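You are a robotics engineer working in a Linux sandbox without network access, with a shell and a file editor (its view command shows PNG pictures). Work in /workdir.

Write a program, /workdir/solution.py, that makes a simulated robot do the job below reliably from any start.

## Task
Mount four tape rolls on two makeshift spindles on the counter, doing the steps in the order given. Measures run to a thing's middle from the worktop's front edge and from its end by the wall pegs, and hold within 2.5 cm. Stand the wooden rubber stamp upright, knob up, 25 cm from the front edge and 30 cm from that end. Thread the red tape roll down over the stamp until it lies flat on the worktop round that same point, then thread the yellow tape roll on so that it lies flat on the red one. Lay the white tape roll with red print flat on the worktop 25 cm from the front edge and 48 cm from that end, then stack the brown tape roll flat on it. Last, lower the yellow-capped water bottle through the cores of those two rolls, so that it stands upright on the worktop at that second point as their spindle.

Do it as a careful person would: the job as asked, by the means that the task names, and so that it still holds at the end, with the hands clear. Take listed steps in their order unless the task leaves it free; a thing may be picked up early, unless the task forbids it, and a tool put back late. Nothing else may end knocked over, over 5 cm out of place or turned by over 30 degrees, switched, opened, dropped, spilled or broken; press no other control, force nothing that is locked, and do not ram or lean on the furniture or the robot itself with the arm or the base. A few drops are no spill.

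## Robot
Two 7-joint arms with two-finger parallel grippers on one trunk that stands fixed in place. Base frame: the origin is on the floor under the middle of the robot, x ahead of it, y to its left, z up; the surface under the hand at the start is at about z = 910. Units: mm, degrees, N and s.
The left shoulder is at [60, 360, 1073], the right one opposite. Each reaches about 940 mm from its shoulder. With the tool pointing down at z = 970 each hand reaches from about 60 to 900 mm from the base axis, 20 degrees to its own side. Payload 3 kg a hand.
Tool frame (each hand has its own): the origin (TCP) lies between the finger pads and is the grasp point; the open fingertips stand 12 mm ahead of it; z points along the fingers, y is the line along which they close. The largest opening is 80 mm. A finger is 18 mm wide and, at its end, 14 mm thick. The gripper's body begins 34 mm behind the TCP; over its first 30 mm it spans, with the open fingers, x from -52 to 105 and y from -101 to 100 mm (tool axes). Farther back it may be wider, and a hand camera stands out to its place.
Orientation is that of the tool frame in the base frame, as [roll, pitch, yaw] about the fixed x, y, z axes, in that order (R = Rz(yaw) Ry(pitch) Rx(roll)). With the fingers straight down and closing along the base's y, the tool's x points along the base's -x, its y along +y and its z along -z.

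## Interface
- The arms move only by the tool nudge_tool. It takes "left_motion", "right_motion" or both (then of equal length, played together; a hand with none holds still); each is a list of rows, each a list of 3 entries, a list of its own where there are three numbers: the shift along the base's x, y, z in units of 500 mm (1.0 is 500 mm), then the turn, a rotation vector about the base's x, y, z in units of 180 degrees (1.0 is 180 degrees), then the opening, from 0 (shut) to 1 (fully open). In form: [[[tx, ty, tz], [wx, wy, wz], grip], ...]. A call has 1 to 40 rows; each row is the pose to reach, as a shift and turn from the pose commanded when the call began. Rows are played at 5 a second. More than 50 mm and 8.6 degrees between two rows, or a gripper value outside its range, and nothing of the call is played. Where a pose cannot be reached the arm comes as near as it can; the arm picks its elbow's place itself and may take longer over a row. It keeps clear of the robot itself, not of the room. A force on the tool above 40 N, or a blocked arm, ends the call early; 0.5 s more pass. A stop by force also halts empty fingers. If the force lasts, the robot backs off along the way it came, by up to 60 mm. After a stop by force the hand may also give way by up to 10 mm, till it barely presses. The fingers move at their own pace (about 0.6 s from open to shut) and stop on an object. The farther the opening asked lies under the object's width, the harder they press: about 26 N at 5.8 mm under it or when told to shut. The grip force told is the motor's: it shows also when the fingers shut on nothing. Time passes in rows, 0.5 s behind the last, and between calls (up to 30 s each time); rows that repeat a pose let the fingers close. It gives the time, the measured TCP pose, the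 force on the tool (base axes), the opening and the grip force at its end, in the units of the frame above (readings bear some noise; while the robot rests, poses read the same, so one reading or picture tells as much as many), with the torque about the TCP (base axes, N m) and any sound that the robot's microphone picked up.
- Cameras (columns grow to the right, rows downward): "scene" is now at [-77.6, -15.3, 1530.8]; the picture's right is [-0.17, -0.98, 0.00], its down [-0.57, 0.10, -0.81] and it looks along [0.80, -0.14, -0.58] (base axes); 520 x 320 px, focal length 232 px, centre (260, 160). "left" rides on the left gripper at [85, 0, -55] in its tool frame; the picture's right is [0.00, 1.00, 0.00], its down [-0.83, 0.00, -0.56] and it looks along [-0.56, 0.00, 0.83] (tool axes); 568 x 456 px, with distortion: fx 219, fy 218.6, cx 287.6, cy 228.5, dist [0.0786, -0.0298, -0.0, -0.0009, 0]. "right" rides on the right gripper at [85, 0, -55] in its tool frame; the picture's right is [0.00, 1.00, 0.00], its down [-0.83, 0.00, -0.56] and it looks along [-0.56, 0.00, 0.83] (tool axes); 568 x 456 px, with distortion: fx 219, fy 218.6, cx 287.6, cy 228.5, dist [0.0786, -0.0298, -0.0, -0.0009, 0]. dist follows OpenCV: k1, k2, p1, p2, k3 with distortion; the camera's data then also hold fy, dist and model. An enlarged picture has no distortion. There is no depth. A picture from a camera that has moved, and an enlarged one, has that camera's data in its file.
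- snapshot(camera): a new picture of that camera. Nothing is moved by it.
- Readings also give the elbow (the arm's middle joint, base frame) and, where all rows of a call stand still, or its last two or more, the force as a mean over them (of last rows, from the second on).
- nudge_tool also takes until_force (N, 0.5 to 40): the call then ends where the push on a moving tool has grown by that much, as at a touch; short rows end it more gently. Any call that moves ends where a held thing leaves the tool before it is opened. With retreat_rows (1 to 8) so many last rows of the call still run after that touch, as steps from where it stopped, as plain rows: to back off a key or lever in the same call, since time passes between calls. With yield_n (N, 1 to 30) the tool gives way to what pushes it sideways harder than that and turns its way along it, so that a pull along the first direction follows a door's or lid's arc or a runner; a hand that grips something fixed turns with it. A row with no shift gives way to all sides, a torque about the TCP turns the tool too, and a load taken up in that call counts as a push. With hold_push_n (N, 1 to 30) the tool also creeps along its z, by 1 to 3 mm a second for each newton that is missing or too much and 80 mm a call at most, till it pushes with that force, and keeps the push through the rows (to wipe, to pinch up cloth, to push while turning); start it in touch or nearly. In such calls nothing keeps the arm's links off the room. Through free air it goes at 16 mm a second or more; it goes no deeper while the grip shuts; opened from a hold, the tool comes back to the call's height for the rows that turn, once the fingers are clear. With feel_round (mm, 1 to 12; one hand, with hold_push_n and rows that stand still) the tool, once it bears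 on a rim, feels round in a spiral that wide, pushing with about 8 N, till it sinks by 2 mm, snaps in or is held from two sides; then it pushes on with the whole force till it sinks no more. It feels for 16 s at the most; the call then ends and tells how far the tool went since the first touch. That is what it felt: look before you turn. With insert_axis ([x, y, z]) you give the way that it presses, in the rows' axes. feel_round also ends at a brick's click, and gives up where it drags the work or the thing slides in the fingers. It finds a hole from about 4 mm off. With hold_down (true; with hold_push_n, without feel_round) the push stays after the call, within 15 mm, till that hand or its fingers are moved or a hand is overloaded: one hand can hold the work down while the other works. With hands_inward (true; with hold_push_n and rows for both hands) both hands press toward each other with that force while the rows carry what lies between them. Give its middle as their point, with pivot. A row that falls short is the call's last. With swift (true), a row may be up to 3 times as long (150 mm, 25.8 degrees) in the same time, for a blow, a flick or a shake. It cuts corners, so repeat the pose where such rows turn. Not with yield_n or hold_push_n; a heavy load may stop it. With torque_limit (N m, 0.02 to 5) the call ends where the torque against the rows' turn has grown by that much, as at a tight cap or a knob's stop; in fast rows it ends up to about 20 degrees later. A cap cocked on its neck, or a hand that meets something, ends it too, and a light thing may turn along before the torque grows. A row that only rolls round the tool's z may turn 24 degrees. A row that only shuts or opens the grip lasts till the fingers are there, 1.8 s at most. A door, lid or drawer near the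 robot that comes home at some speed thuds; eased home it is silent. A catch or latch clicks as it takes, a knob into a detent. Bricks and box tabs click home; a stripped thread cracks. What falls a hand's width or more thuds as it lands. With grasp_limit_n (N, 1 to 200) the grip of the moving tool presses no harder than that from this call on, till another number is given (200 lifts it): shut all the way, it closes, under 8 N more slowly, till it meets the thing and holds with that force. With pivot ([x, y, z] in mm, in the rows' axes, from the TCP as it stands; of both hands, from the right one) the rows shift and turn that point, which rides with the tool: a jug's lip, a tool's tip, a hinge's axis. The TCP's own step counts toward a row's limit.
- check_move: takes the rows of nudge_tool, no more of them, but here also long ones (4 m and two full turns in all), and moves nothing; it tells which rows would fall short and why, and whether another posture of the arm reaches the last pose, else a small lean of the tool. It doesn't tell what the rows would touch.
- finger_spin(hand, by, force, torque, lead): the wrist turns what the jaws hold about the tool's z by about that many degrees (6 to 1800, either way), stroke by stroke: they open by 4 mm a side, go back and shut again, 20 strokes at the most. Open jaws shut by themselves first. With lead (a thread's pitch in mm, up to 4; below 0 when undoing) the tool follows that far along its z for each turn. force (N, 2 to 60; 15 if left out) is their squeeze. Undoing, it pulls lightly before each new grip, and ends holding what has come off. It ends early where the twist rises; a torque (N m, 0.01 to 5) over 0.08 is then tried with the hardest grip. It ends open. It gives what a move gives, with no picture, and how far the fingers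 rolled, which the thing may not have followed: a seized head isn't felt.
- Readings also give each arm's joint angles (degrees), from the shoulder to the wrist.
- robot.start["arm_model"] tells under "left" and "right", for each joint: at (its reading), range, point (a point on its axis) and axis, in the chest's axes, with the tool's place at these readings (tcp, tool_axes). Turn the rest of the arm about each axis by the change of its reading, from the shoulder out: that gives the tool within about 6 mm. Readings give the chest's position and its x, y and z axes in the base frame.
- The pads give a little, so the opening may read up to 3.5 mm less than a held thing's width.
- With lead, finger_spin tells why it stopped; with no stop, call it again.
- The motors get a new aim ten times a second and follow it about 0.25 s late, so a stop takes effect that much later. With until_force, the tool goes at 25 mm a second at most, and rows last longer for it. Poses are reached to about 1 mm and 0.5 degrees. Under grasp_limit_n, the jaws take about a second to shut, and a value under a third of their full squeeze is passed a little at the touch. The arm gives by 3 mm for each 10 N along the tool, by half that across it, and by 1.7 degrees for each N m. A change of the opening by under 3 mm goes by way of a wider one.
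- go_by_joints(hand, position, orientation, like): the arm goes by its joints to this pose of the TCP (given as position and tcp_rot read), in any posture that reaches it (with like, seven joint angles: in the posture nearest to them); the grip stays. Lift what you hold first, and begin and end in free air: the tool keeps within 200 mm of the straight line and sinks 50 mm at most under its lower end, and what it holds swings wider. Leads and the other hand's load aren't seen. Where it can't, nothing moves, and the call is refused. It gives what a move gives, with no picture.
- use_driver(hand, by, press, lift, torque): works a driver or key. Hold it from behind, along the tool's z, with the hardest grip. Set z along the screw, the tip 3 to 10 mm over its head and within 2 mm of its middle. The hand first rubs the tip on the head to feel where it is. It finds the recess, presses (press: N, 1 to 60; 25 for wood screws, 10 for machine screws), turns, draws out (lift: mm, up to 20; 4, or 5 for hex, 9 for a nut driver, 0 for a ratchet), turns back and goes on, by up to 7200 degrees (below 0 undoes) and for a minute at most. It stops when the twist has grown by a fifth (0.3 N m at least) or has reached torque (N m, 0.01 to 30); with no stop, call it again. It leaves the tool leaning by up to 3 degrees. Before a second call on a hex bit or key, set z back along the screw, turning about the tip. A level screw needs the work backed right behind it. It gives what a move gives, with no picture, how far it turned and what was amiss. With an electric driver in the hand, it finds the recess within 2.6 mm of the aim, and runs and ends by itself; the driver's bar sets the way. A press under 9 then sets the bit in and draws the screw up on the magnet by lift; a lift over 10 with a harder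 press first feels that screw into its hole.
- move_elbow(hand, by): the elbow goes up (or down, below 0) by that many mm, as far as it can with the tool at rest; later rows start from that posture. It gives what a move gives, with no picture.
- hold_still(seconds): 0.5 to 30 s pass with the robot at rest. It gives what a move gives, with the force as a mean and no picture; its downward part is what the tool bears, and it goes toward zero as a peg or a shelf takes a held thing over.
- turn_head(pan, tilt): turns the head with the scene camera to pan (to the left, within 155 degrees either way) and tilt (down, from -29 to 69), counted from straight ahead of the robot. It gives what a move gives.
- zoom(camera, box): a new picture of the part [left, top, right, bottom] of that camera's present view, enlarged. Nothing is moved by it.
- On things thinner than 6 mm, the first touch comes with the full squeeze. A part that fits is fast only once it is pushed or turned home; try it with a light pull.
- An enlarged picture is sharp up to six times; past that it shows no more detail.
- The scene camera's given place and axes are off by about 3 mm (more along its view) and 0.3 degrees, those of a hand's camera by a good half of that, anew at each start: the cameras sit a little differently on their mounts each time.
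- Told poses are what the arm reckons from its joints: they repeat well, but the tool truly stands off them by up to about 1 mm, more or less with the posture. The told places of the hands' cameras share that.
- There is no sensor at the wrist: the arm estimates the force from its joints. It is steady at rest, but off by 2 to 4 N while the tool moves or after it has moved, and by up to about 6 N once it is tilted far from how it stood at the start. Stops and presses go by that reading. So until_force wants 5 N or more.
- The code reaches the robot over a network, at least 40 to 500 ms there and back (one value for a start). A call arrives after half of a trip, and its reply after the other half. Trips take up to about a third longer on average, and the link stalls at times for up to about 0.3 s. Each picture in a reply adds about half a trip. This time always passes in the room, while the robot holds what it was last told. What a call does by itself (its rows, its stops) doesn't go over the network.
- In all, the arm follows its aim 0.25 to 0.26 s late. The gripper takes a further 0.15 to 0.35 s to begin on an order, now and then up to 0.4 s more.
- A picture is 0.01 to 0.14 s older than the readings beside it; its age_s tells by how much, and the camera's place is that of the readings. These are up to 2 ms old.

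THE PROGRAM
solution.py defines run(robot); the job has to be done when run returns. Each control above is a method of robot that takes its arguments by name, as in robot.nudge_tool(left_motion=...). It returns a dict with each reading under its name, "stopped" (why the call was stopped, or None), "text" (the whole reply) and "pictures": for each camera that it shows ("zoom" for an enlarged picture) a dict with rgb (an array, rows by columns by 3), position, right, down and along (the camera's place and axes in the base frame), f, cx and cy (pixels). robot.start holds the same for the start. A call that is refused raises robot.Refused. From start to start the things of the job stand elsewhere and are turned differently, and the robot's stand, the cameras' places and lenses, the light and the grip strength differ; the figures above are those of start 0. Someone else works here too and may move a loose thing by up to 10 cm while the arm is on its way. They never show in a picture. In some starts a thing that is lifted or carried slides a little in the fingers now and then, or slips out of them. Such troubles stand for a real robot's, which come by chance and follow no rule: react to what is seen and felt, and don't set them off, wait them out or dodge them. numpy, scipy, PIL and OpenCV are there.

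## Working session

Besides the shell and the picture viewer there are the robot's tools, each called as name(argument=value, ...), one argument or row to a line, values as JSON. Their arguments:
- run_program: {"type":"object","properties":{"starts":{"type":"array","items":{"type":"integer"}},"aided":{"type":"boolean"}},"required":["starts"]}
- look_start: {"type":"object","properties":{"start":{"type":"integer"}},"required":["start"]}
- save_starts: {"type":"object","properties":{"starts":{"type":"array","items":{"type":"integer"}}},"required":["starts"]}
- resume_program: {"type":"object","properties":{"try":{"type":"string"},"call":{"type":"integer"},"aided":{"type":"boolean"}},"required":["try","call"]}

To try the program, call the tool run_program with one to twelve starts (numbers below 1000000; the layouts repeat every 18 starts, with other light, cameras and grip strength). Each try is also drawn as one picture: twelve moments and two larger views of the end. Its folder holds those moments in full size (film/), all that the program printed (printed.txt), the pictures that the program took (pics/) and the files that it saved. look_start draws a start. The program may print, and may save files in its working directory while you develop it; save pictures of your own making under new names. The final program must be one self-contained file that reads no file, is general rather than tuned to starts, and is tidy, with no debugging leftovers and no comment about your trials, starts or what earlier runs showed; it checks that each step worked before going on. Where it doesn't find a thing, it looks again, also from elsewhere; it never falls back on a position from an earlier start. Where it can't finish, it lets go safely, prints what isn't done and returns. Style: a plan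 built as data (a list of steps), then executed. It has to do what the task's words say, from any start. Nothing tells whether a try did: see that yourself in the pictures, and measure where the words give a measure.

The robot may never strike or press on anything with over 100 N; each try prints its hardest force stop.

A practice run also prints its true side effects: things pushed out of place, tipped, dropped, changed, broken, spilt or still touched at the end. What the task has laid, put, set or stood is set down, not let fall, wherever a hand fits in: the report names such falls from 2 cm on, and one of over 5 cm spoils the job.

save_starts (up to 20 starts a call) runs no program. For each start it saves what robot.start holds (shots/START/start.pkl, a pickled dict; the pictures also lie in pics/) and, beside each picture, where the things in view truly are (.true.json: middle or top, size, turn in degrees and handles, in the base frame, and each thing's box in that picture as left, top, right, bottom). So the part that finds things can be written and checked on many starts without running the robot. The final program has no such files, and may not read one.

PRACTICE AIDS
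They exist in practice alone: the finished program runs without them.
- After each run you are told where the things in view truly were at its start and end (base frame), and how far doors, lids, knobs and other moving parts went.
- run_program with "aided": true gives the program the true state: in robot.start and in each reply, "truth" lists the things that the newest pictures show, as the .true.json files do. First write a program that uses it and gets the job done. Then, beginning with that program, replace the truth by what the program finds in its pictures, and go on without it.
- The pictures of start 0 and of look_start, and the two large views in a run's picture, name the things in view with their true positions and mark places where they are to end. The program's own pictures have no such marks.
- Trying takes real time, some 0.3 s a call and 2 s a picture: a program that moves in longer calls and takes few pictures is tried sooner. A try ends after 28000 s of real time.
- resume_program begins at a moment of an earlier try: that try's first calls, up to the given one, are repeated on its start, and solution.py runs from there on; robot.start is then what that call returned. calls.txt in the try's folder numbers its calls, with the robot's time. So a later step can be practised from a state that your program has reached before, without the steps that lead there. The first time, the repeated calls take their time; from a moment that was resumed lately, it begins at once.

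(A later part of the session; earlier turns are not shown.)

View /workdir/pics/m_scene0.png

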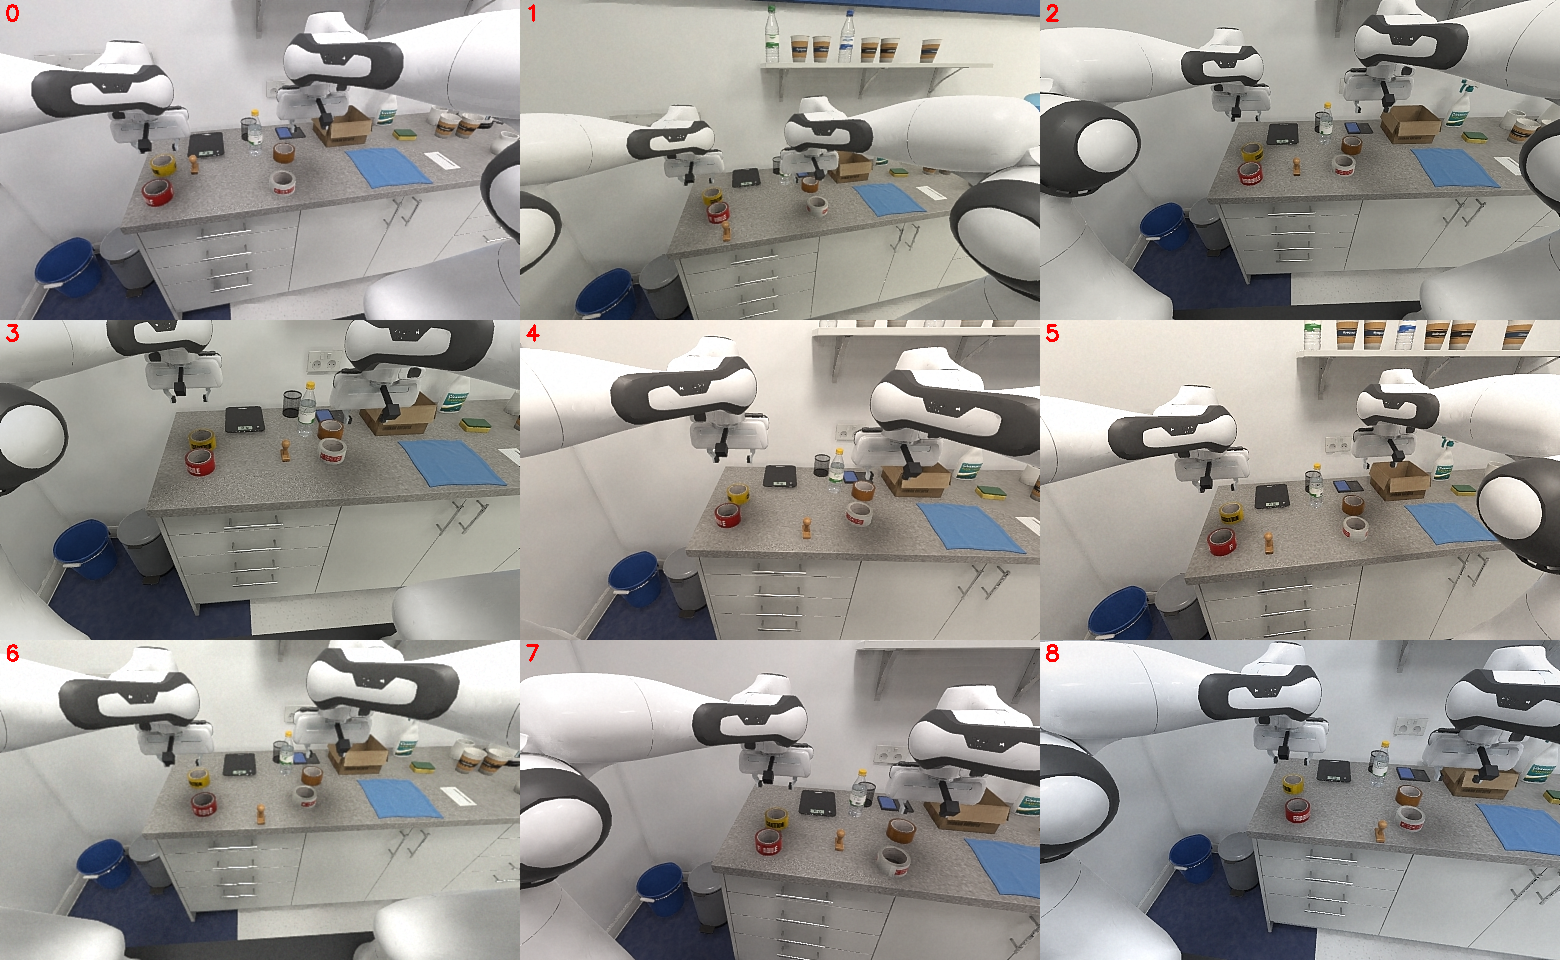

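View /workdir/pics/m_left0.png

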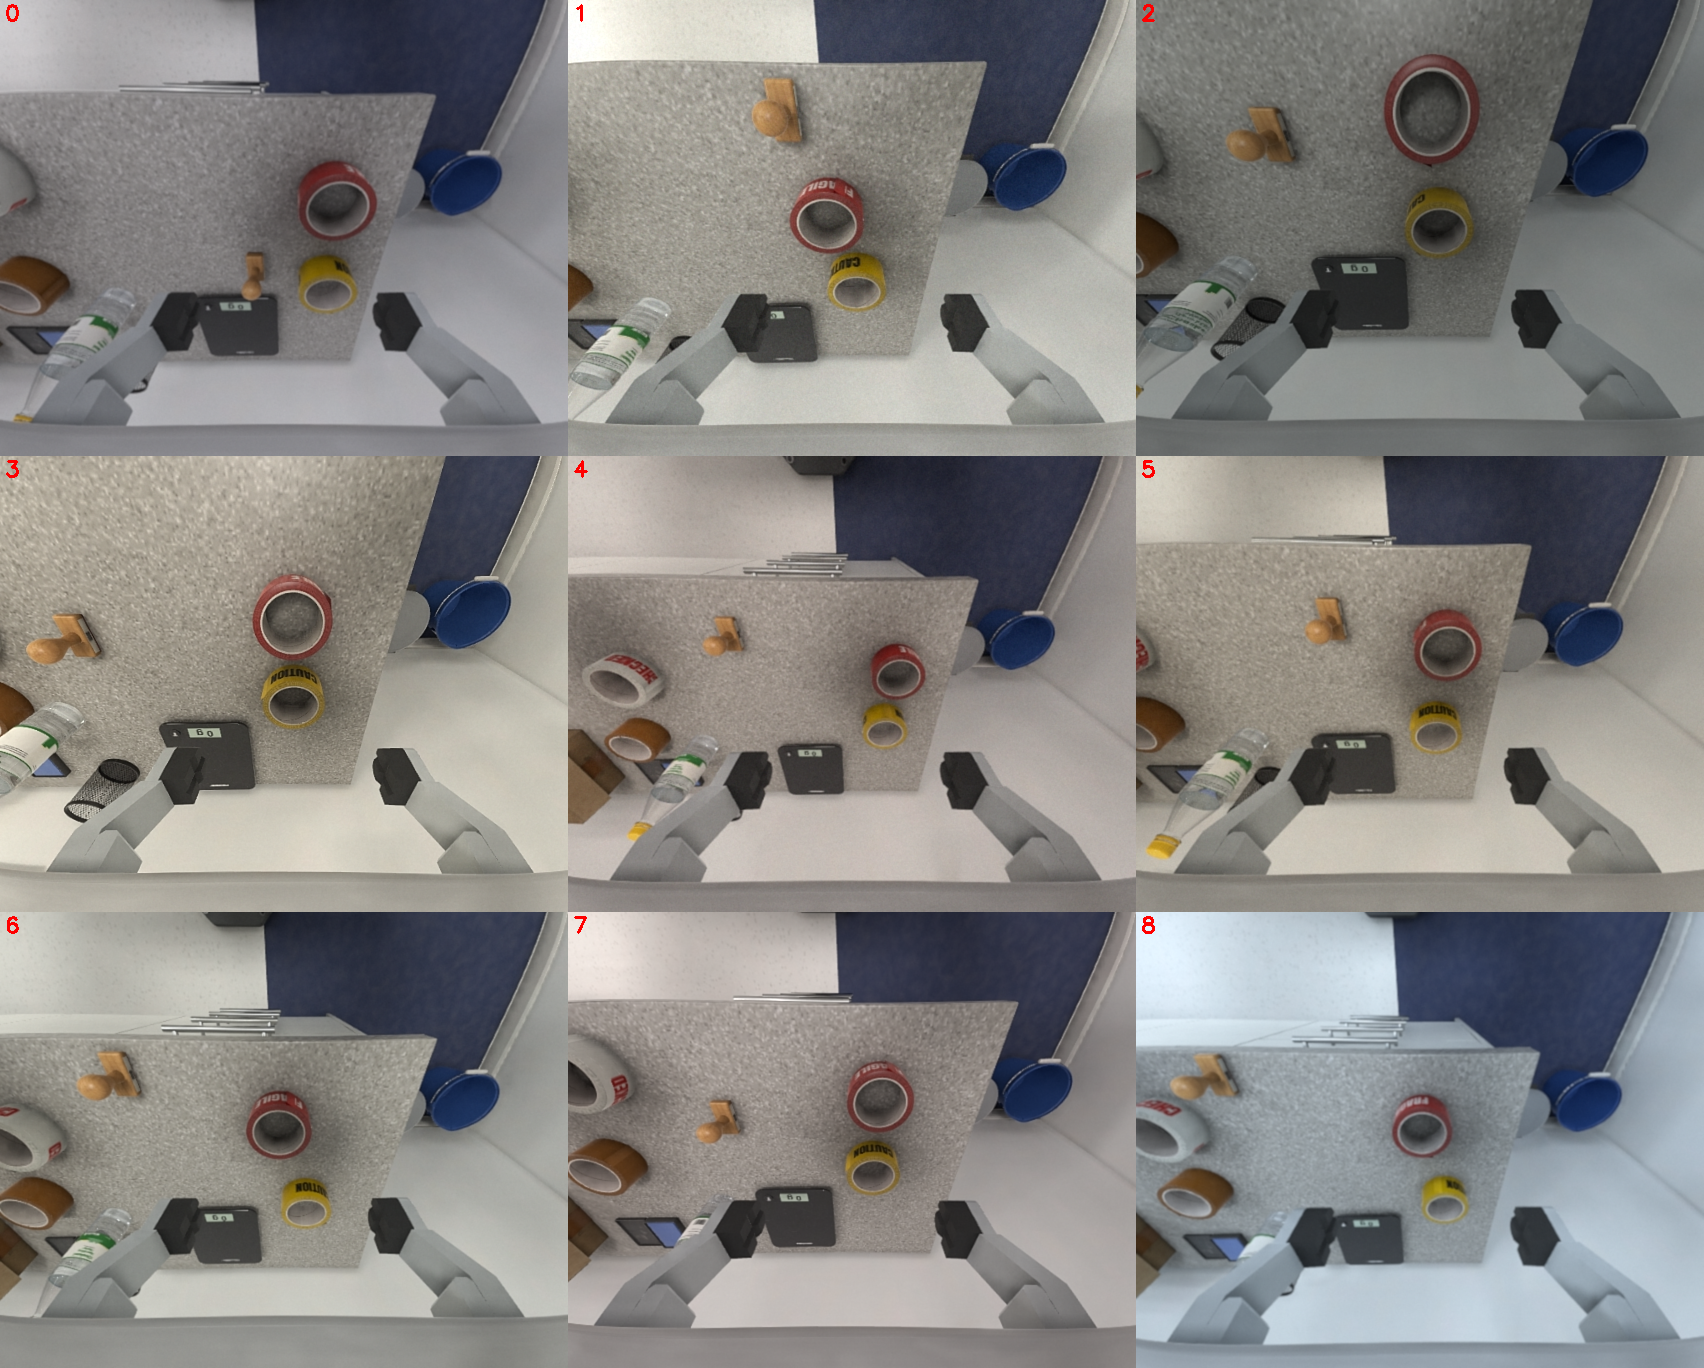

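View /workdir/pics/m_right0.png

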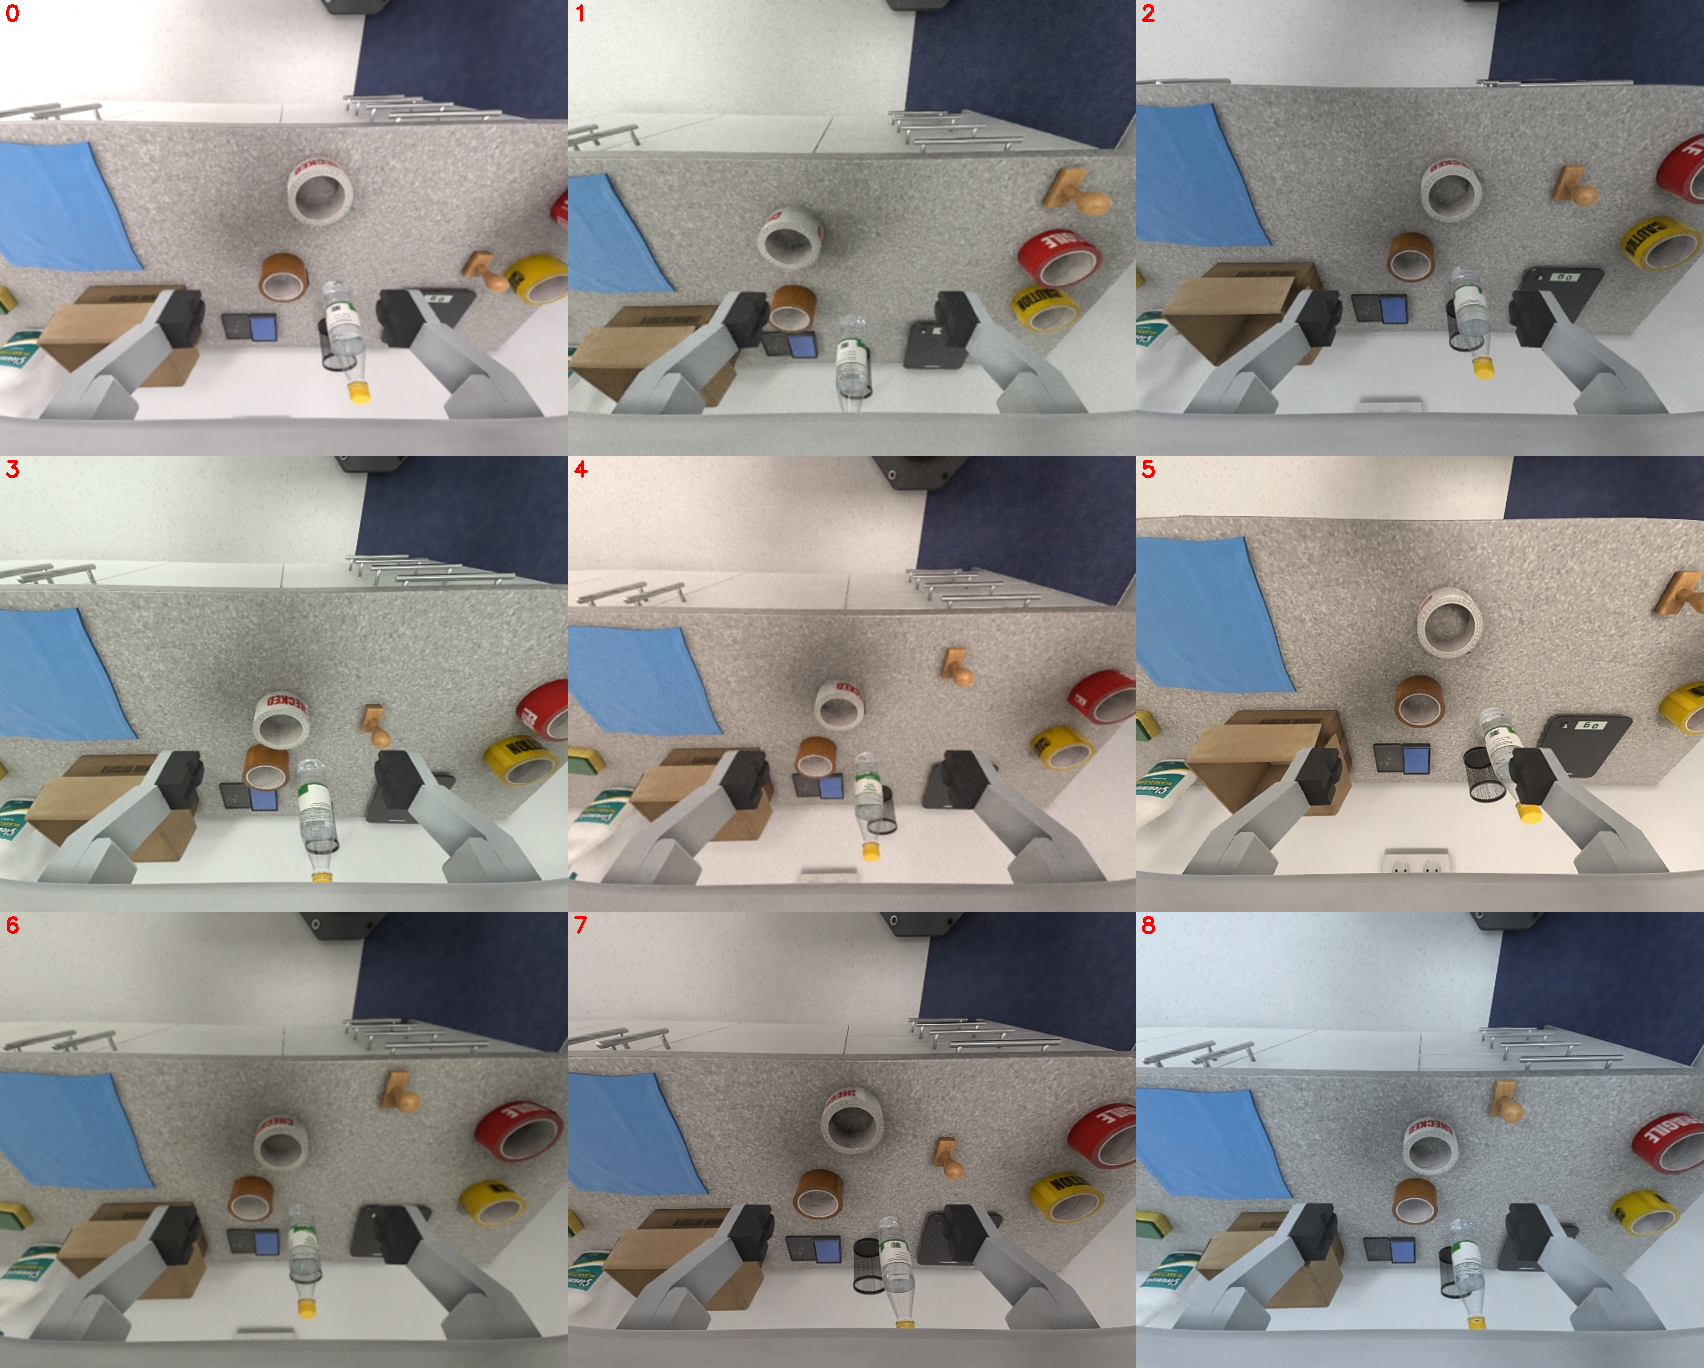

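```bash
cd /workdir; cat > ortho.py <<'E'
import pickle,numpy as np,cv2
def proj(p,P):
    d=np.asarray(P,float)-p['position']
    x=d@p['right']; y=d@p['down']; z=d@p['along']
    x=x/z;y=y/z
    if 'dist' in p and p['dist'] is not None:
        k1,k2,p1,p2,k3=p['dist']; r2=x*x+y*y
        g=1+k1*r2+k2*r2**2+k3*r2**3
        x,y=x*g+2*p1*x*y+p2*(r2+2*x*x), y*g+p1*(r2+2*y*y)+2*p2*x*y
    return np.stack([p['f']*x+p['cx'],p.get('fy',p['f'])*y+p['cy']],-1)
def ortho(p,x0,x1,y0,y1,z,res):
    X,Y=np.meshgrid(np.arange(x1,x0,-res),np.arange(y1,y0,-res),indexing='ij')
    uv=proj(p,np.stack([X,Y,0*X+z],-1)).astype(np.float32)
    return cv2.remap(p['rgb'],uv[...,0],uv[...,1],cv2.INTER_CUBIC)
if __name__=='__main__':
    ims=[]
    for s in (0,4,7):
        st=pickle.load(open(f'shots/{s}/start.pkl','rb'))
        im=ortho(st['pictures']['left'],440,540,290,390,910,0.25)[:,:,::-1].copy()
        for x in (480,490): cv2.line(im,(0,int((540-x)*4)),(60,int((540-x)*4)),(0,0,255),1)
        for y in (346,350): cv2.line(im,(int((390-y)*4),0),(int((390-y)*4),60),(0,0,255),1)
        ims.append(im)
    cv2.imwrite('pics/o.png',np.hstack(ims))
E
python3 ortho.py
cat > solution.py <<'E'
import numpy as np, pickle
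from scipy.spatial.transform import Rotation as Rot
def run(robot):
    st=[robot.start]
    def pose(h): 
        r=st[0]; return np.array(r[h+'_position']),Rot.from_euler('xyz',r[h+'_tcp_rot'],degrees=True)
    def mv(h,p,R,g,**k):
        p0,R0=pose(h); d=np.array(p)-p0; w=(R*R0.inv()).as_rotvec(degrees=True)
        n=int(max(np.linalg.norm(d)/40,np.linalg.norm(w)/7,1))+1
        rows=[[list(d*i/n/500),list(w*i/n/180),g] for i in range(1,n+1)]
        st[0]=robot.nudge_tool(**{h+'_motion':rows},**k)
        print(st[0]['text'],list(st[0]['pictures']),[k for k in st[0]])
        return st[0]
    def down(yaw=0,tilt=0): return Rot.from_euler('z',yaw,degrees=True)*Rot.from_euler('y',-tilt,degrees=True)*Rot.from_euler('xyz',[180,0,180],degrees=True)
    out={}
    def zoom(name,cam,P,half):
        p=robot.snapshot(camera=cam); print(p['text']); p=p['pictures'][cam]
        d=np.array(P)-p['position']; z=d@p['along']
        u=p['f']*(d@p['right'])/z+p['cx']; v=p['f']*(d@p['down'])/z+p['cy']
        r=robot.zoom(camera=cam,box=[int(u-half),int(v-half),int(u+half),int(v+half)])
        print(name,u,v,r['text'],{a:(b if a!='rgb' else b.shape) for a,b in r['pictures']['zoom'].items()})
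        out[name]=r['pictures']['zoom']; out[name+'_full']=p
    mv('left',[660,60,1080],down(0,0),1)
    zoom('stamp1','left',[742,121,949],50)
    zoom('red1','left',[601,244,949],80)
    mv('left',[620,60,1040],down(0,35),1)
    zoom('stamp2','left',[742,121,949],50)
    zoom('bottle2','left',[830,-156,1016],80)
    mv('right',[600,-200,1120],down(0,30),1)
    zoom('bottle','right',[830,-156,1016],80)
    mv('left',[620,120,1100],down(90,0),0.2)
    mv('right',[600,-150,1100],down(90,45),1)
    zoom('finger','right',[620,120,1120],40)
    print(robot.check_move(left_motion=[[[0.4,-0.2,-0.2],[0,0,0],1]]))
    pickle.dump(out,open('out.pkl','wb'))
E
```

```text
(no output)
```

View /workdir/pics/o.png

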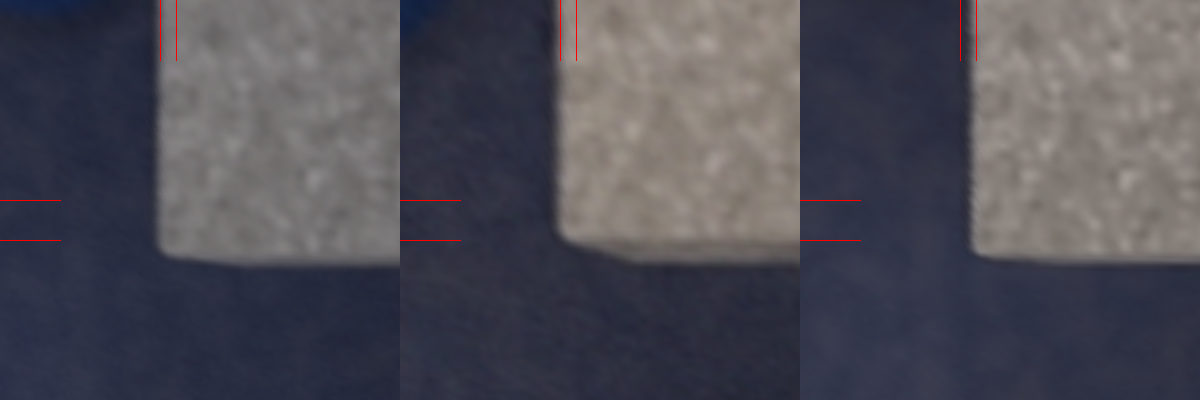

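run_program(
  starts=[0],
  aided=true,
)

```text
start 0: the program crashed; ended at 3 s after 5 calls; force stops 0; side effects: none; picture: runs/003_start0/film.png
truly, at the start (base frame, mm): rubber stamp middle [742.0, 121.0, 949.0], turned -180.0 degrees; service counter worktop top [788.0, -750.0, 910.0], turned -90.0 degrees; tape roll middle [601.0, 244.0, 935.0], turned -55.0 degrees; tape roll middle [770.0, 249.0, 935.0], turned -61.0 degrees; tape roll middle [570.0, -218.0, 935.0], turned 180.0 degrees; tape roll middle [770.0, -278.0, 935.0], turned 51.0 degrees; water bottle middle [830.0, -156.0, 1016.0], turned -180.0 degrees; lid middle [830.0, -156.0, 1120.0], turned -180.0 degrees; kitchen scale tare button middle [842.0, 19.0, 929.0], slid to -0.0 (shut 0.0, open 2.0); top left service counter drawer middle [725.0, 21.0, 778.0], slid to 0.0 (shut 0.0, open 475.0)
truly, at the end (base frame, mm): rubber stamp middle [742.0, 121.0, 949.0], turned -180.0 degrees; service counter worktop top [788.0, -750.0, 910.0], turned -90.0 degrees; tape roll middle [601.0, 244.0, 935.0], turned -55.0 degrees; tape roll middle [770.0, 249.0, 935.0], turned -61.0 degrees; tape roll middle [570.0, -218.0, 935.0], turned 180.0 degrees; tape roll middle [770.0, -278.0, 935.0], turned 51.0 degrees; water bottle middle [830.0, -156.0, 1016.0], turned -180.0 degrees; kitchen scale tare button middle [842.0, 19.0, 929.0], slid to -0.0 (shut 0.0, open 2.0); lid middle [830.0, -156.0, 1120.0], turned -180.0 degrees; top left service counter drawer middle [725.0, 21.0, 778.0], slid to 0.0 (shut 0.0, open 475.0); kitchen scale middle [928.0, 74.0, 919.0], turned -90.0 degrees; pen pot middle [978.0, -146.0, 959.0], turned -90.0 degrees
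truly, parts that move: kitchen scale tare button slides from 0 (shut) to 2 (open) mm: -0 at the start, -0 to -0 on the way, -0 at the end; top left service counter drawer slides from 0 (shut) to 475 (open) mm: 0 at the start, 0 to 0 on the way, 0 at the end
time: 1.6
left_position: [660.2, 59.6, 1080.5]
left_tcp_rot: [179.9, -0.1, 179.9]
left_wrist_force: [-0.5, 1.0, 0.3]
left_torque: [-0.39, 0.19, -0.19]
left_width: 80.0
left_gripper_force: 0.1
left_joint angles: [19.7, 22.0, 8.3, 87.3, -3.4, 71.1, 28.5]
left_elbow: [239.0, 283.1, 1335.0]
right_position: [499.3, -266.5, 1210.1]
right_tcp_rot: [-180.0, 0.0, 180.0]
right_wrist_force: [0.1, 0.0, -0.2]
right_torque: [0.21, 0.13, 0.14]
right_width: 80.0
right_gripper_force: 0.0
right_joint angles: [4.9, -20.2, 5.9, 119.4, 2.1, 80.7, 10.2]
right_elbow: [27.0, -353.9, 1397.9]
left joints allow a turn about the tool's z of: [260.0, -90.0]
chest position: [-0.3, 0.0, 1072.9]
chest axes: [[1.0, -0.0001, 0.0003], [0.0001, 1.0, -0.0001], [-0.0003, 0.0001, 1.0]]
head pan, tilt: [-10.0, 35.7] [] ['stopped', 'text', 'time', 'left_position', 'left_tcp_rot', 'left_wrist_force', 'left_torque', 'left_width', 'left_gripper_force', 'left_joint angles', 'left_elbow', 'right_position', 'right_tcp_rot', 'right_wrist_force', 'right_torque', 'right_width', 'right_gripper_force', 'right_joint angles', 'right_elbow', "left joints allow a turn about the tool's z of", 'chest position', 'chest axes', 'head pan, tilt', 'truth', 'pictures']
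taken
stamp1 341.3556509282257 258.28519834632374 4.56 times; it has an f, cx and cy of its own {'position': array([ 575. ,   60.4, 1135.4]), 'right': array([0.0016, 1.    , 0.0017]), 'down': array([ 0.8272, -0.0022,  0.562 ]), 'along': array([ 5.620e-01,  4.000e-04, -8.272e-01]), 'f': 998.0, 'cx': 44.1, 'cy': 93.5, 'age_s': 0.117, 'rgb': (453, 568, 3)}
taken
Traceback (most recent call last):
  File "solution.py", line 25, in run
    zoom('red1','left',[601,244,949],80)
    ~~~~^^^^^^^^^^^^^^^^^^^^^^^^^^^^^^^^
  File "solution.py", line 20, in zoom
    r=robot.zoom(camera=cam,box=[int(u-half),int(v-half),int(u+half),int(v+half)])
Refused: 605 is not a number from 0 to 568
```

```bash
cd /workdir; python3 - <<'E'
s=open('solution.py').read()
s=s.replace("        r=robot.zoom(","        u=np.clip(u,half*1.25,568-half*1.25); v=np.clip(v,half,456-half)\n        r=robot.zoom(").replace("int(u-half)","int(u-half*1.25)").replace("int(u+half)","int(u+half*1.25)")
s=s.replace("print(st[0]['text'],list(st[0]['pictures']),[k for k in st[0]])","print(st[0]['stopped'],st[0][h+'_position'],st[0][h+'_tcp_rot'],st[0][h+'_wrist_force'])")
s=s.replace("print(name,u,v,r['text'],{a:(b if a!='rgb' else b.shape) for a,b in r['pictures']['zoom'].items()})","print(name,r['text'],r['pictures']['zoom']['rgb'].shape, list(r))")
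open('solution.py','w').write(s)
E
```

```text
(no output)
```

run_program(
  starts=[0],
)

```text
start 0: the program ran to its end; ended at 16 s after 18 calls; force stops 0; side effects: none; picture: runs/004_start0/film.png
truly, at the start (base frame, mm): rubber stamp middle [742.0, 121.0, 949.0], turned -180.0 degrees; service counter worktop top [788.0, -750.0, 910.0], turned -90.0 degrees; tape roll middle [601.0, 244.0, 935.0], turned -55.0 degrees; tape roll middle [770.0, 249.0, 935.0], turned -61.0 degrees; tape roll middle [570.0, -218.0, 935.0], turned 180.0 degrees; tape roll middle [770.0, -278.0, 935.0], turned 51.0 degrees; water bottle middle [830.0, -156.0, 1016.0], turned -180.0 degrees; lid middle [830.0, -156.0, 1120.0], turned -180.0 degrees; kitchen scale tare button middle [842.0, 19.0, 929.0], slid to -0.0 (shut 0.0, open 2.0); top left service counter drawer middle [725.0, 21.0, 778.0], slid to 0.0 (shut 0.0, open 475.0)
truly, at the end (base frame, mm): rubber stamp middle [742.0, 121.0, 949.0], turned -180.0 degrees; service counter worktop top [788.0, -750.0, 910.0], turned -90.0 degrees; tape roll middle [601.0, 244.0, 935.0], turned -55.0 degrees; tape roll middle [770.0, 249.0, 935.0], turned -61.0 degrees; tape roll middle [570.0, -218.0, 935.0], turned 180.0 degrees; tape roll middle [770.0, -278.0, 935.0], turned 51.0 degrees; water bottle middle [830.0, -156.0, 1016.0], turned -180.0 degrees; lid middle [830.0, -156.0, 1120.0], turned -180.0 degrees; kitchen scale tare button middle [842.0, 19.0, 929.0], slid to -0.0 (shut 0.0, open 2.0); top left service counter drawer middle [725.0, 21.0, 778.0], slid to 0.0 (shut 0.0, open 475.0); kitchen scale middle [928.0, 74.0, 919.0], turned -90.0 degrees; pen pot middle [978.0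, -146.0, 959.0], turned -90.0 degrees
truly, parts that move: kitchen scale tare button slides from 0 (shut) to 2 (open) mm: -0 at the start, -0 to -0 on the way, -0 at the end; top left service counter drawer slides from 0 (shut) to 475 (open) mm: 0 at the start, 0 to 0 on the way, 0 at the end; second left service counter drawer slides from 0 (shut) to 475 (open) mm: 0 at the start, 0 to 0 on the way, 0 at the end
None [660.2, 59.6, 1080.5] [179.9, -0.1, 179.9] [-0.5, 1.0, 0.3]
taken
stamp1 4.56 times; it has an f, cx and cy of its own (453, 568, 3) ['stopped', 'text', '4.56 times; it has an f, cx and cy of its own', 'pictures']
taken
red1 2.87 times; it has an f, cx and cy of its own (453, 568, 3) ['stopped', 'text', '2.87 times; it has an f, cx and cy of its own', 'pictures']
None [619.4, 60.1, 1039.7] [-179.9, 35.4, -179.9] [-0.3, 1.2, -0.1]
taken
stamp2 4.54 times; it has an f, cx and cy of its own (453, 568, 3) ['stopped', 'text', '4.54 times; it has an f, cx and cy of its own', 'pictures']
taken
bottle2 2.91 times; it has an f, cx and cy of its own (453, 568, 3) ['stopped', 'text', '2.91 times; it has an f, cx and cy of its own', 'pictures']
None [599.6, -200.7, 1120.9] [180.0, 29.7, 179.8] [-1.7, -0.5, -0.3]
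taken
bottle 2.87 times; it has an f, cx and cy of its own (453, 568, 3) ['stopped', 'text', '2.87 times; it has an f, cx and cy of its own', 'pictures']
None [620.3, 119.4, 1100.0] [-180.0, -0.2, -89.8] [0.1, 1.2, -0.8]
None [599.5, -149.8, 1099.9] [-179.8, 45.4, -89.7] [-1.2, 1.3, 0.3]
taken
finger 5.71 times; it has an f, cx and cy of its own (453, 568, 3) ['stopped', 'text', '5.71 times; it has an f, cx and cy of its own', 'pictures']
{'stopped': None, 'text': 'left hand would fall short: row 1 (row 1: the arm is stretched; short by 45.0 mm and 0.0 degrees; no clear posture reaches the last pose from here; it does with the tool turned by [0.0, -30.0, 0.0] degrees about the base axes)', 'left hand would fall short': 'row 1 (row 1: the arm is stretched; short by 45.0 mm and 0.0 degrees; no clear posture reaches the last pose from here; it does with the tool turned by [0.0, -30.0, 0.0] degrees about the base axes)', 'pictures': {}}
```

```bash
cd /workdir; ls runs/004_start0 runs/004_start0/pics | head -40; cat runs/004_start0/calls.txt | cut -c1-150 | head; python3 - <<'E'
import pickle,numpy as np,cv2
o=pickle.load(open('runs/004_start0/out.pkl','rb'))
k=['stamp1','red1','stamp2','bottle2','bottle','finger']
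ims=[o[a]['rgb'][:,:,::-1] for a in k]
cv2.imwrite('pics/o.png',np.vstack([np.hstack(ims[:3]),np.hstack(ims[3:])]))
E
```

```text
runs/004_start0:
calls.txt
film
film.png
out.pkl
pics
printed.txt
solution.py

runs/004_start0/pics:
000_left.json
000_left.png
000_right.json
000_right.png
000_scene.json
000_scene.png
002_left.json
002_left.png
003_zoom.json
003_zoom.png
004_left.json
004_left.png
005_zoom.json
005_zoom.png
007_left.json
007_left.png
008_zoom.json
008_zoom.png
010_left.json
010_left.png
011_zoom.json
011_zoom.png
013_right.json
013_right.png
014_zoom.json
014_zoom.png
018_right.json
018_right.png
019_zoom.json
019_zoom.png
1 1.6 s nudge_tool
2 1.8 s snapshot
3 2.1 s zoom
4 2.4 s snapshot
5 2.7 s zoom
6 4.7 s nudge_tool
7 4.9 s snapshot
8 5.2 s zoom
9 5.5 s snapshot
10 5.8 s zoom
```

View /workdir/pics/o.png

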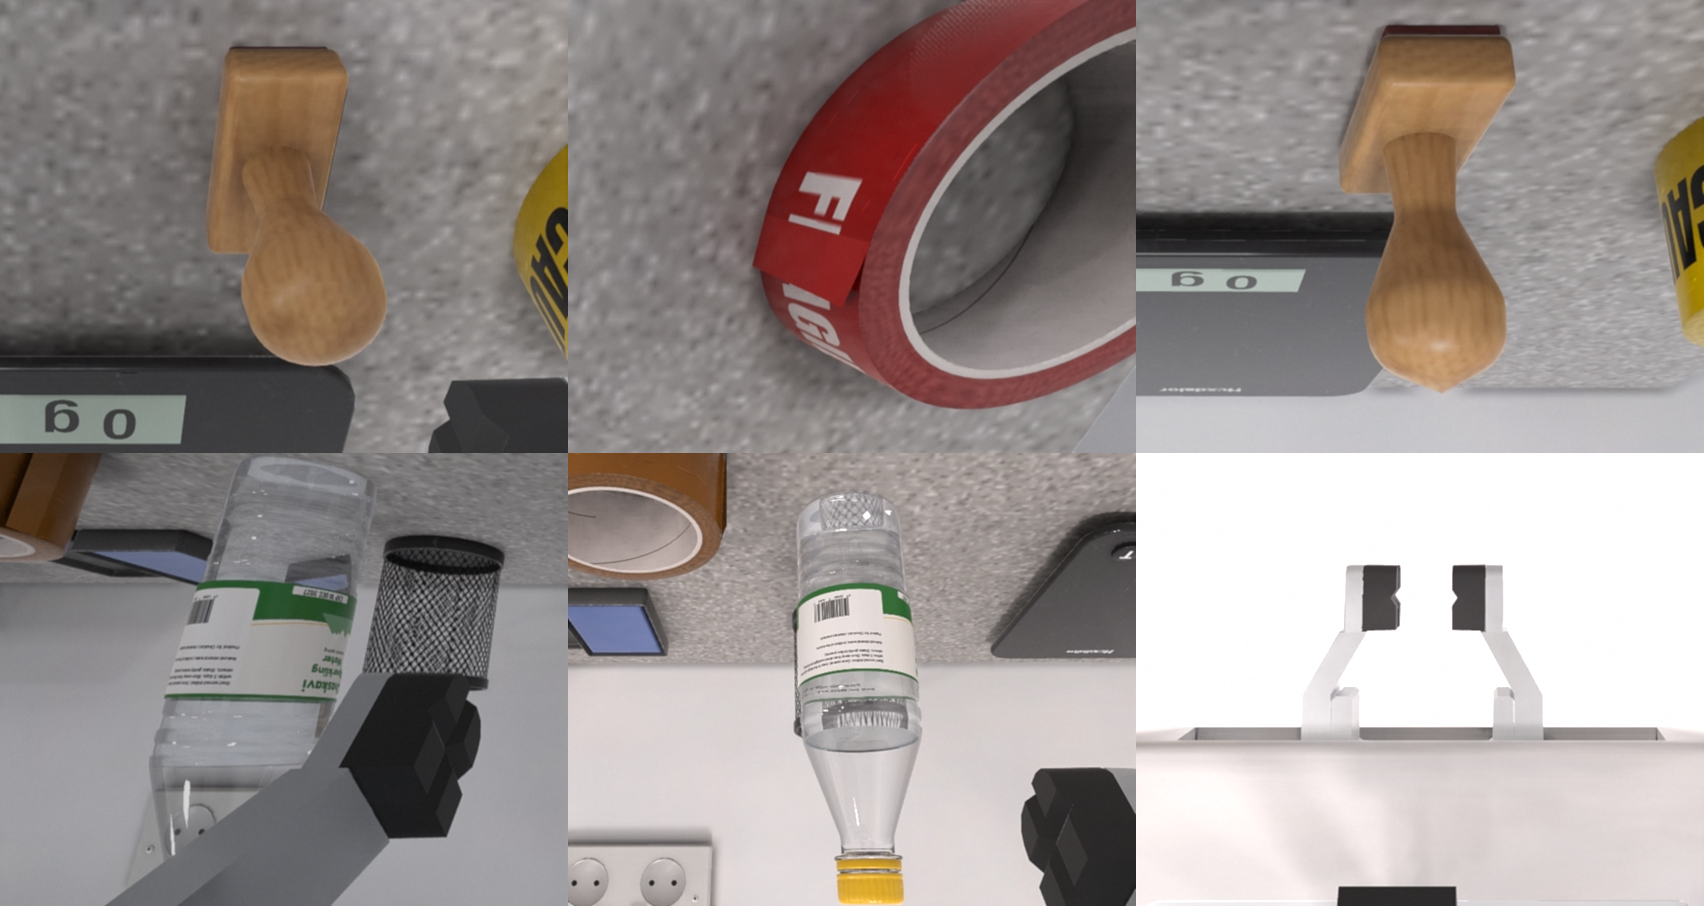

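```bash
cd /workdir; cat > side.py <<'E'
import pickle,numpy as np,cv2
from ortho import proj
o=pickle.load(open('runs/004_start0/out.pkl','rb'))
def side(p,c,w,z0,z1,res,step=10):
    d=np.array(c)-p['position'][:2]; d/=np.linalg.norm(d); t=np.array([d[1],-d[0]])
    Z,S=np.meshgrid(np.arange(z1,z0,-res),np.arange(-w,w,res),indexing='ij')
    P=np.stack([c[0]+S*t[0],c[1]+S*t[1],Z+910],-1)
    uv=proj(p,P).astype(np.float32)
    im=cv2.remap(p['rgb'],uv[...,0],uv[...,1],cv2.INTER_CUBIC)[:,:,::-1].copy()
    ov=im.copy()
    for z in range(0,int(z1),step):
        cv2.line(ov,(0,int((z1-z)/res)),(im.shape[1],int((z1-z)/res)),(255,0,0),1); cv2.putText(im,str(z),(0,int((z1-z)/res)),0,0.4,(0,0,255))
    for s in range(-40,41,10):
        cv2.line(ov,(int((s+w)/res),0),(int((s+w)/res),im.shape[0]),(255,0,0),1)
    return cv2.addWeighted(im,0.7,ov,0.3,0)
a=side(o['stamp2'],(742,121),30,-10,90,0.1)
b=side(o['bottle'],(830,-156),45,-20,230,0.25)
from ortho import ortho
c=ortho(o['red1'],541,661,194,294,960,0.12)[:1000,:,::-1].copy()
for r in (38,41,50.5): cv2.ellipse(c,(int((294-244)/.12),int((661-601)/.12)),(int(r/.12),int(r/.12)),0,-20,20,(0,255,0),1);cv2.ellipse(c,(int((294-244)/.12),int((661-601)/.12)),(int(r/.12),int(r/.12)),0,70,110,(0,255,0),1);cv2.ellipse(c,(int((294-244)/.12),int((661-601)/.12)),(int(r/.12),int(r/.12)),0,250,290,(0,255,0),1)
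cv2.imwrite('pics/o.png',np.hstack([a[:1000],b[:1000],c]))
E
python3 side.py
```

```text
(no output)
```

View /workdir/pics/o.png

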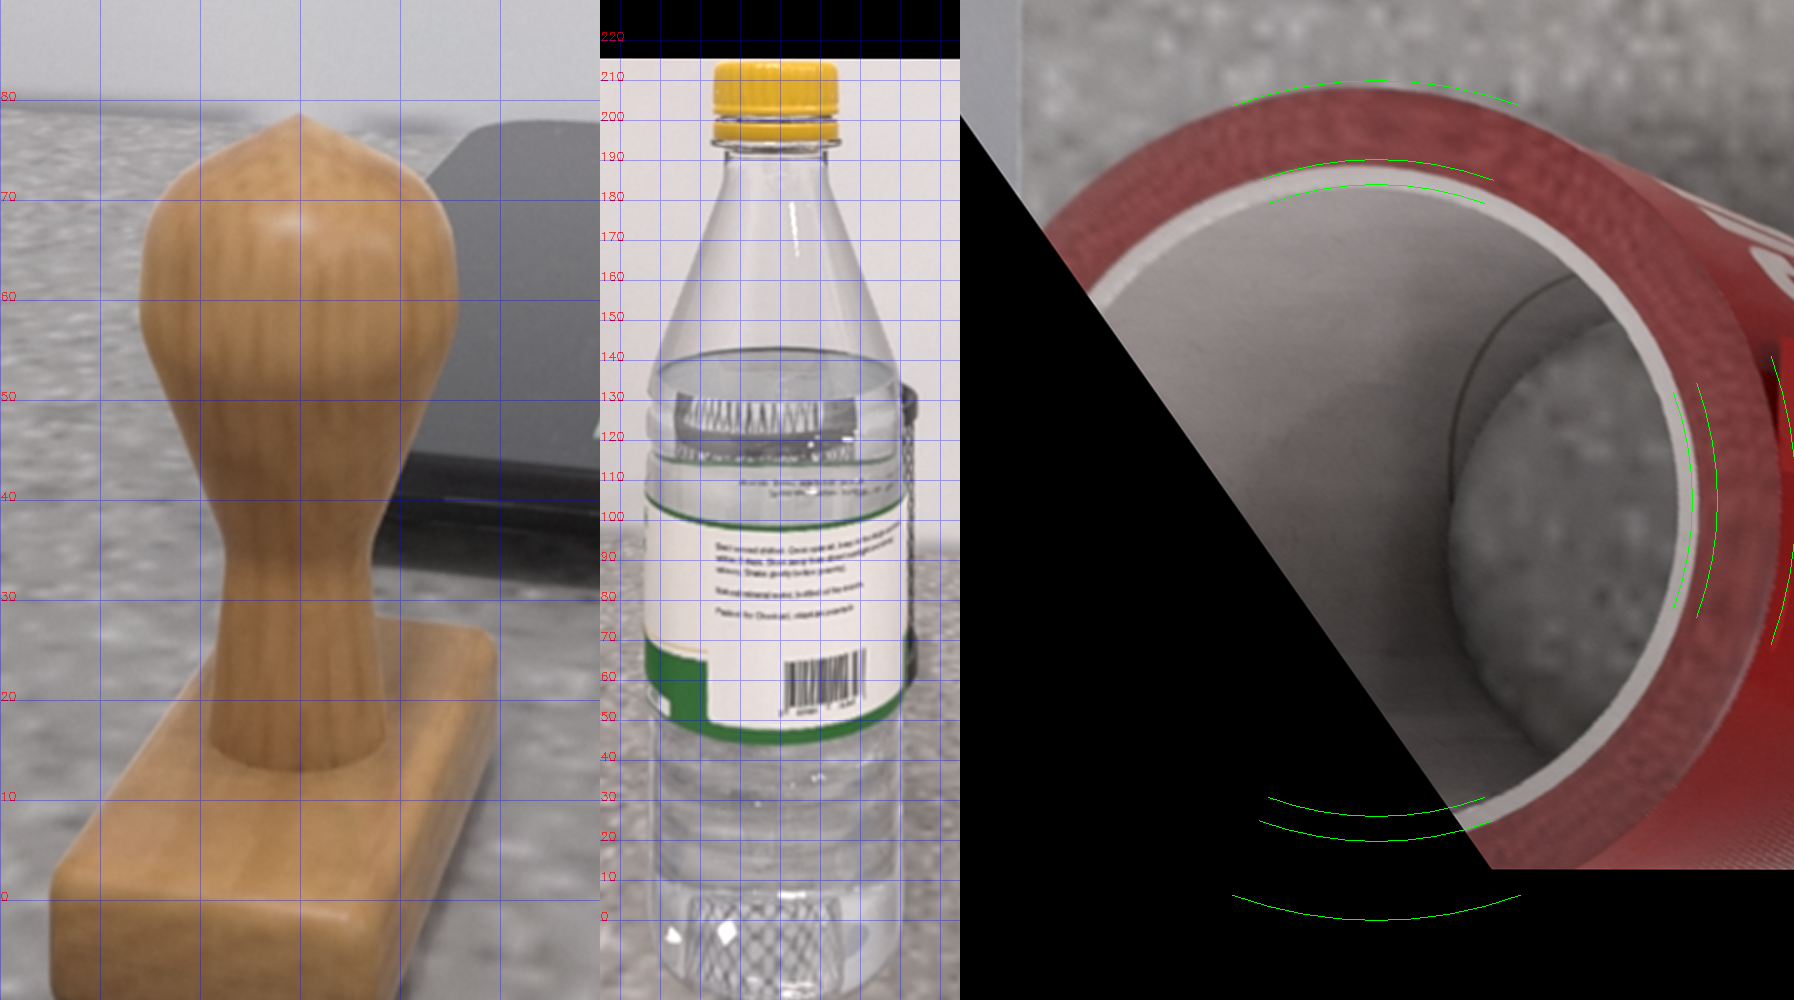

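```bash
cd /workdir; python3 - <<'E'
s=open('solution.py').read()
s=s[:s.index("    mv('left',[660")]
s+='''    mv('left',[560,200,1150],down(0,0),1)
    mv('right',[560,-200,1200],down(90,50),1)
    zoom('a','right',[560,200,1230],80)
    mv('left',[560,200,1150],down(-90,0),1)
    zoom('b','right',[560,200,1230],80)
    r=robot.turn_head(pan=60,tilt=20); print(list(r['pictures']))
    out['c']=robot.snapshot(camera='scene')['pictures']['scene']
    r=robot.turn_head(pan=0,tilt=15); 
    out['d']=robot.snapshot(camera='scene')['pictures']['scene']
    pickle.dump(out,open('out.pkl','wb'))
'''
open('solution.py','w').write(s)
E
```

```text
(no output)
```

run_program(
  starts=[0],
  aided=true,
)

```text
start 0: the program ran to its end; ended at 14 s after 11 calls; force stops 0; side effects: none; picture: runs/005_start0/film.png
truly, at the start (base frame, mm): rubber stamp middle [742.0, 121.0, 949.0], turned -180.0 degrees; service counter worktop top [788.0, -750.0, 910.0], turned -90.0 degrees; tape roll middle [601.0, 244.0, 935.0], turned -55.0 degrees; tape roll middle [770.0, 249.0, 935.0], turned -61.0 degrees; tape roll middle [570.0, -218.0, 935.0], turned 180.0 degrees; tape roll middle [770.0, -278.0, 935.0], turned 51.0 degrees; water bottle middle [830.0, -156.0, 1016.0], turned -180.0 degrees; lid middle [830.0, -156.0, 1120.0], turned -180.0 degrees; kitchen scale tare button middle [842.0, 19.0, 929.0], slid to -0.0 (shut 0.0, open 2.0); top left service counter drawer middle [725.0, 21.0, 778.0], slid to 0.0 (shut 0.0, open 475.0)
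truly, at the end (base frame, mm): rubber stamp middle [742.0, 121.0, 949.0], turned -180.0 degrees; service counter worktop top [788.0, -750.0, 910.0], turned -90.0 degrees; tape roll middle [601.0, 244.0, 935.0], turned -55.0 degrees; tape roll middle [770.0, 249.0, 935.0], turned -61.0 degrees; tape roll middle [570.0, -218.0, 935.0], turned 180.0 degrees; tape roll middle [770.0, -278.0, 935.0], turned 51.0 degrees; water bottle middle [830.0, -156.0, 1016.0], turned -180.0 degrees; lid middle [830.0, -156.0, 1120.0], turned -180.0 degrees; kitchen scale tare button middle [842.0, 19.0, 929.0], slid to -0.0 (shut 0.0, open 2.0); top left service counter drawer middle [725.0, 21.0, 778.0], slid to 0.0 (shut 0.0, open 475.0)
truly, parts that move: kitchen scale tare button slides from 0 (shut) to 2 (open) mm: -0 at the start, -0 to -0 on the way, -0 at the end; top left service counter drawer slides from 0 (shut) to 475 (open) mm: 0 at the start, 0 to 0 on the way, 0 at the end
None [560.5, 200.1, 1150.8] [-180.0, 0.0, 179.9] [0.3, 0.6, 1.0]
None [560.5, -200.3, 1200.1] [-179.7, 50.1, -89.9] [-0.3, 1.6, -0.7]
taken
a 2.88 times; it has an f, cx and cy of its own (453, 568, 3) ['stopped', 'text', '2.88 times; it has an f, cx and cy of its own', 'truth', 'pictures']
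None [560.2, 200.1, 1149.9] [-179.8, -0.1, 90.1] [-0.2, 1.5, 0.0]
taken
b 2.88 times; it has an f, cx and cy of its own (453, 568, 3) ['stopped', 'text', '2.88 times; it has an f, cx and cy of its own', 'truth', 'pictures']
[]
```

```bash
cd /workdir; python3 - <<'E'
import pickle,numpy as np,cv2
from ortho import proj
o=pickle.load(open('runs/005_start0/out.pkl','rb'))
def side(p,res=0.5):
    Z,S=np.meshgrid(np.arange(300,-30,-res),np.arange(-140,140,res),indexing='ij')
    P=np.stack([560+S,200+0*S,Z+1150],-1)
    uv=proj(p,P).astype(np.float32)
    im=cv2.remap(p['rgb'],uv[...,0],uv[...,1],cv2.INTER_CUBIC)[:,:,::-1].copy()
    ov=im.copy()
    for z in range(0,300,50):
        cv2.line(ov,(0,int((300-z)/res)),(im.shape[1],int((300-z)/res)),(255,0,0),1); cv2.putText(im,str(z),(0,int((300-z)/res)),0,0.4,(0,0,255))
    for s in range(-100,101,50):
        cv2.line(ov,(int((s+140)/res),0),(int((s+140)/res),im.shape[0]),(255,0,0),1)
    return cv2.addWeighted(im,0.7,ov,0.3,0)
a=np.hstack([side(o['a']),side(o['b'])])
b=np.vstack([o['c']['rgb'],o['d']['rgb'],np.zeros((20,520,3),np.uint8)])[:,:,::-1]
cv2.imwrite('pics/o.png',np.hstack([a,b]))
E
```

```text
(no output)
```

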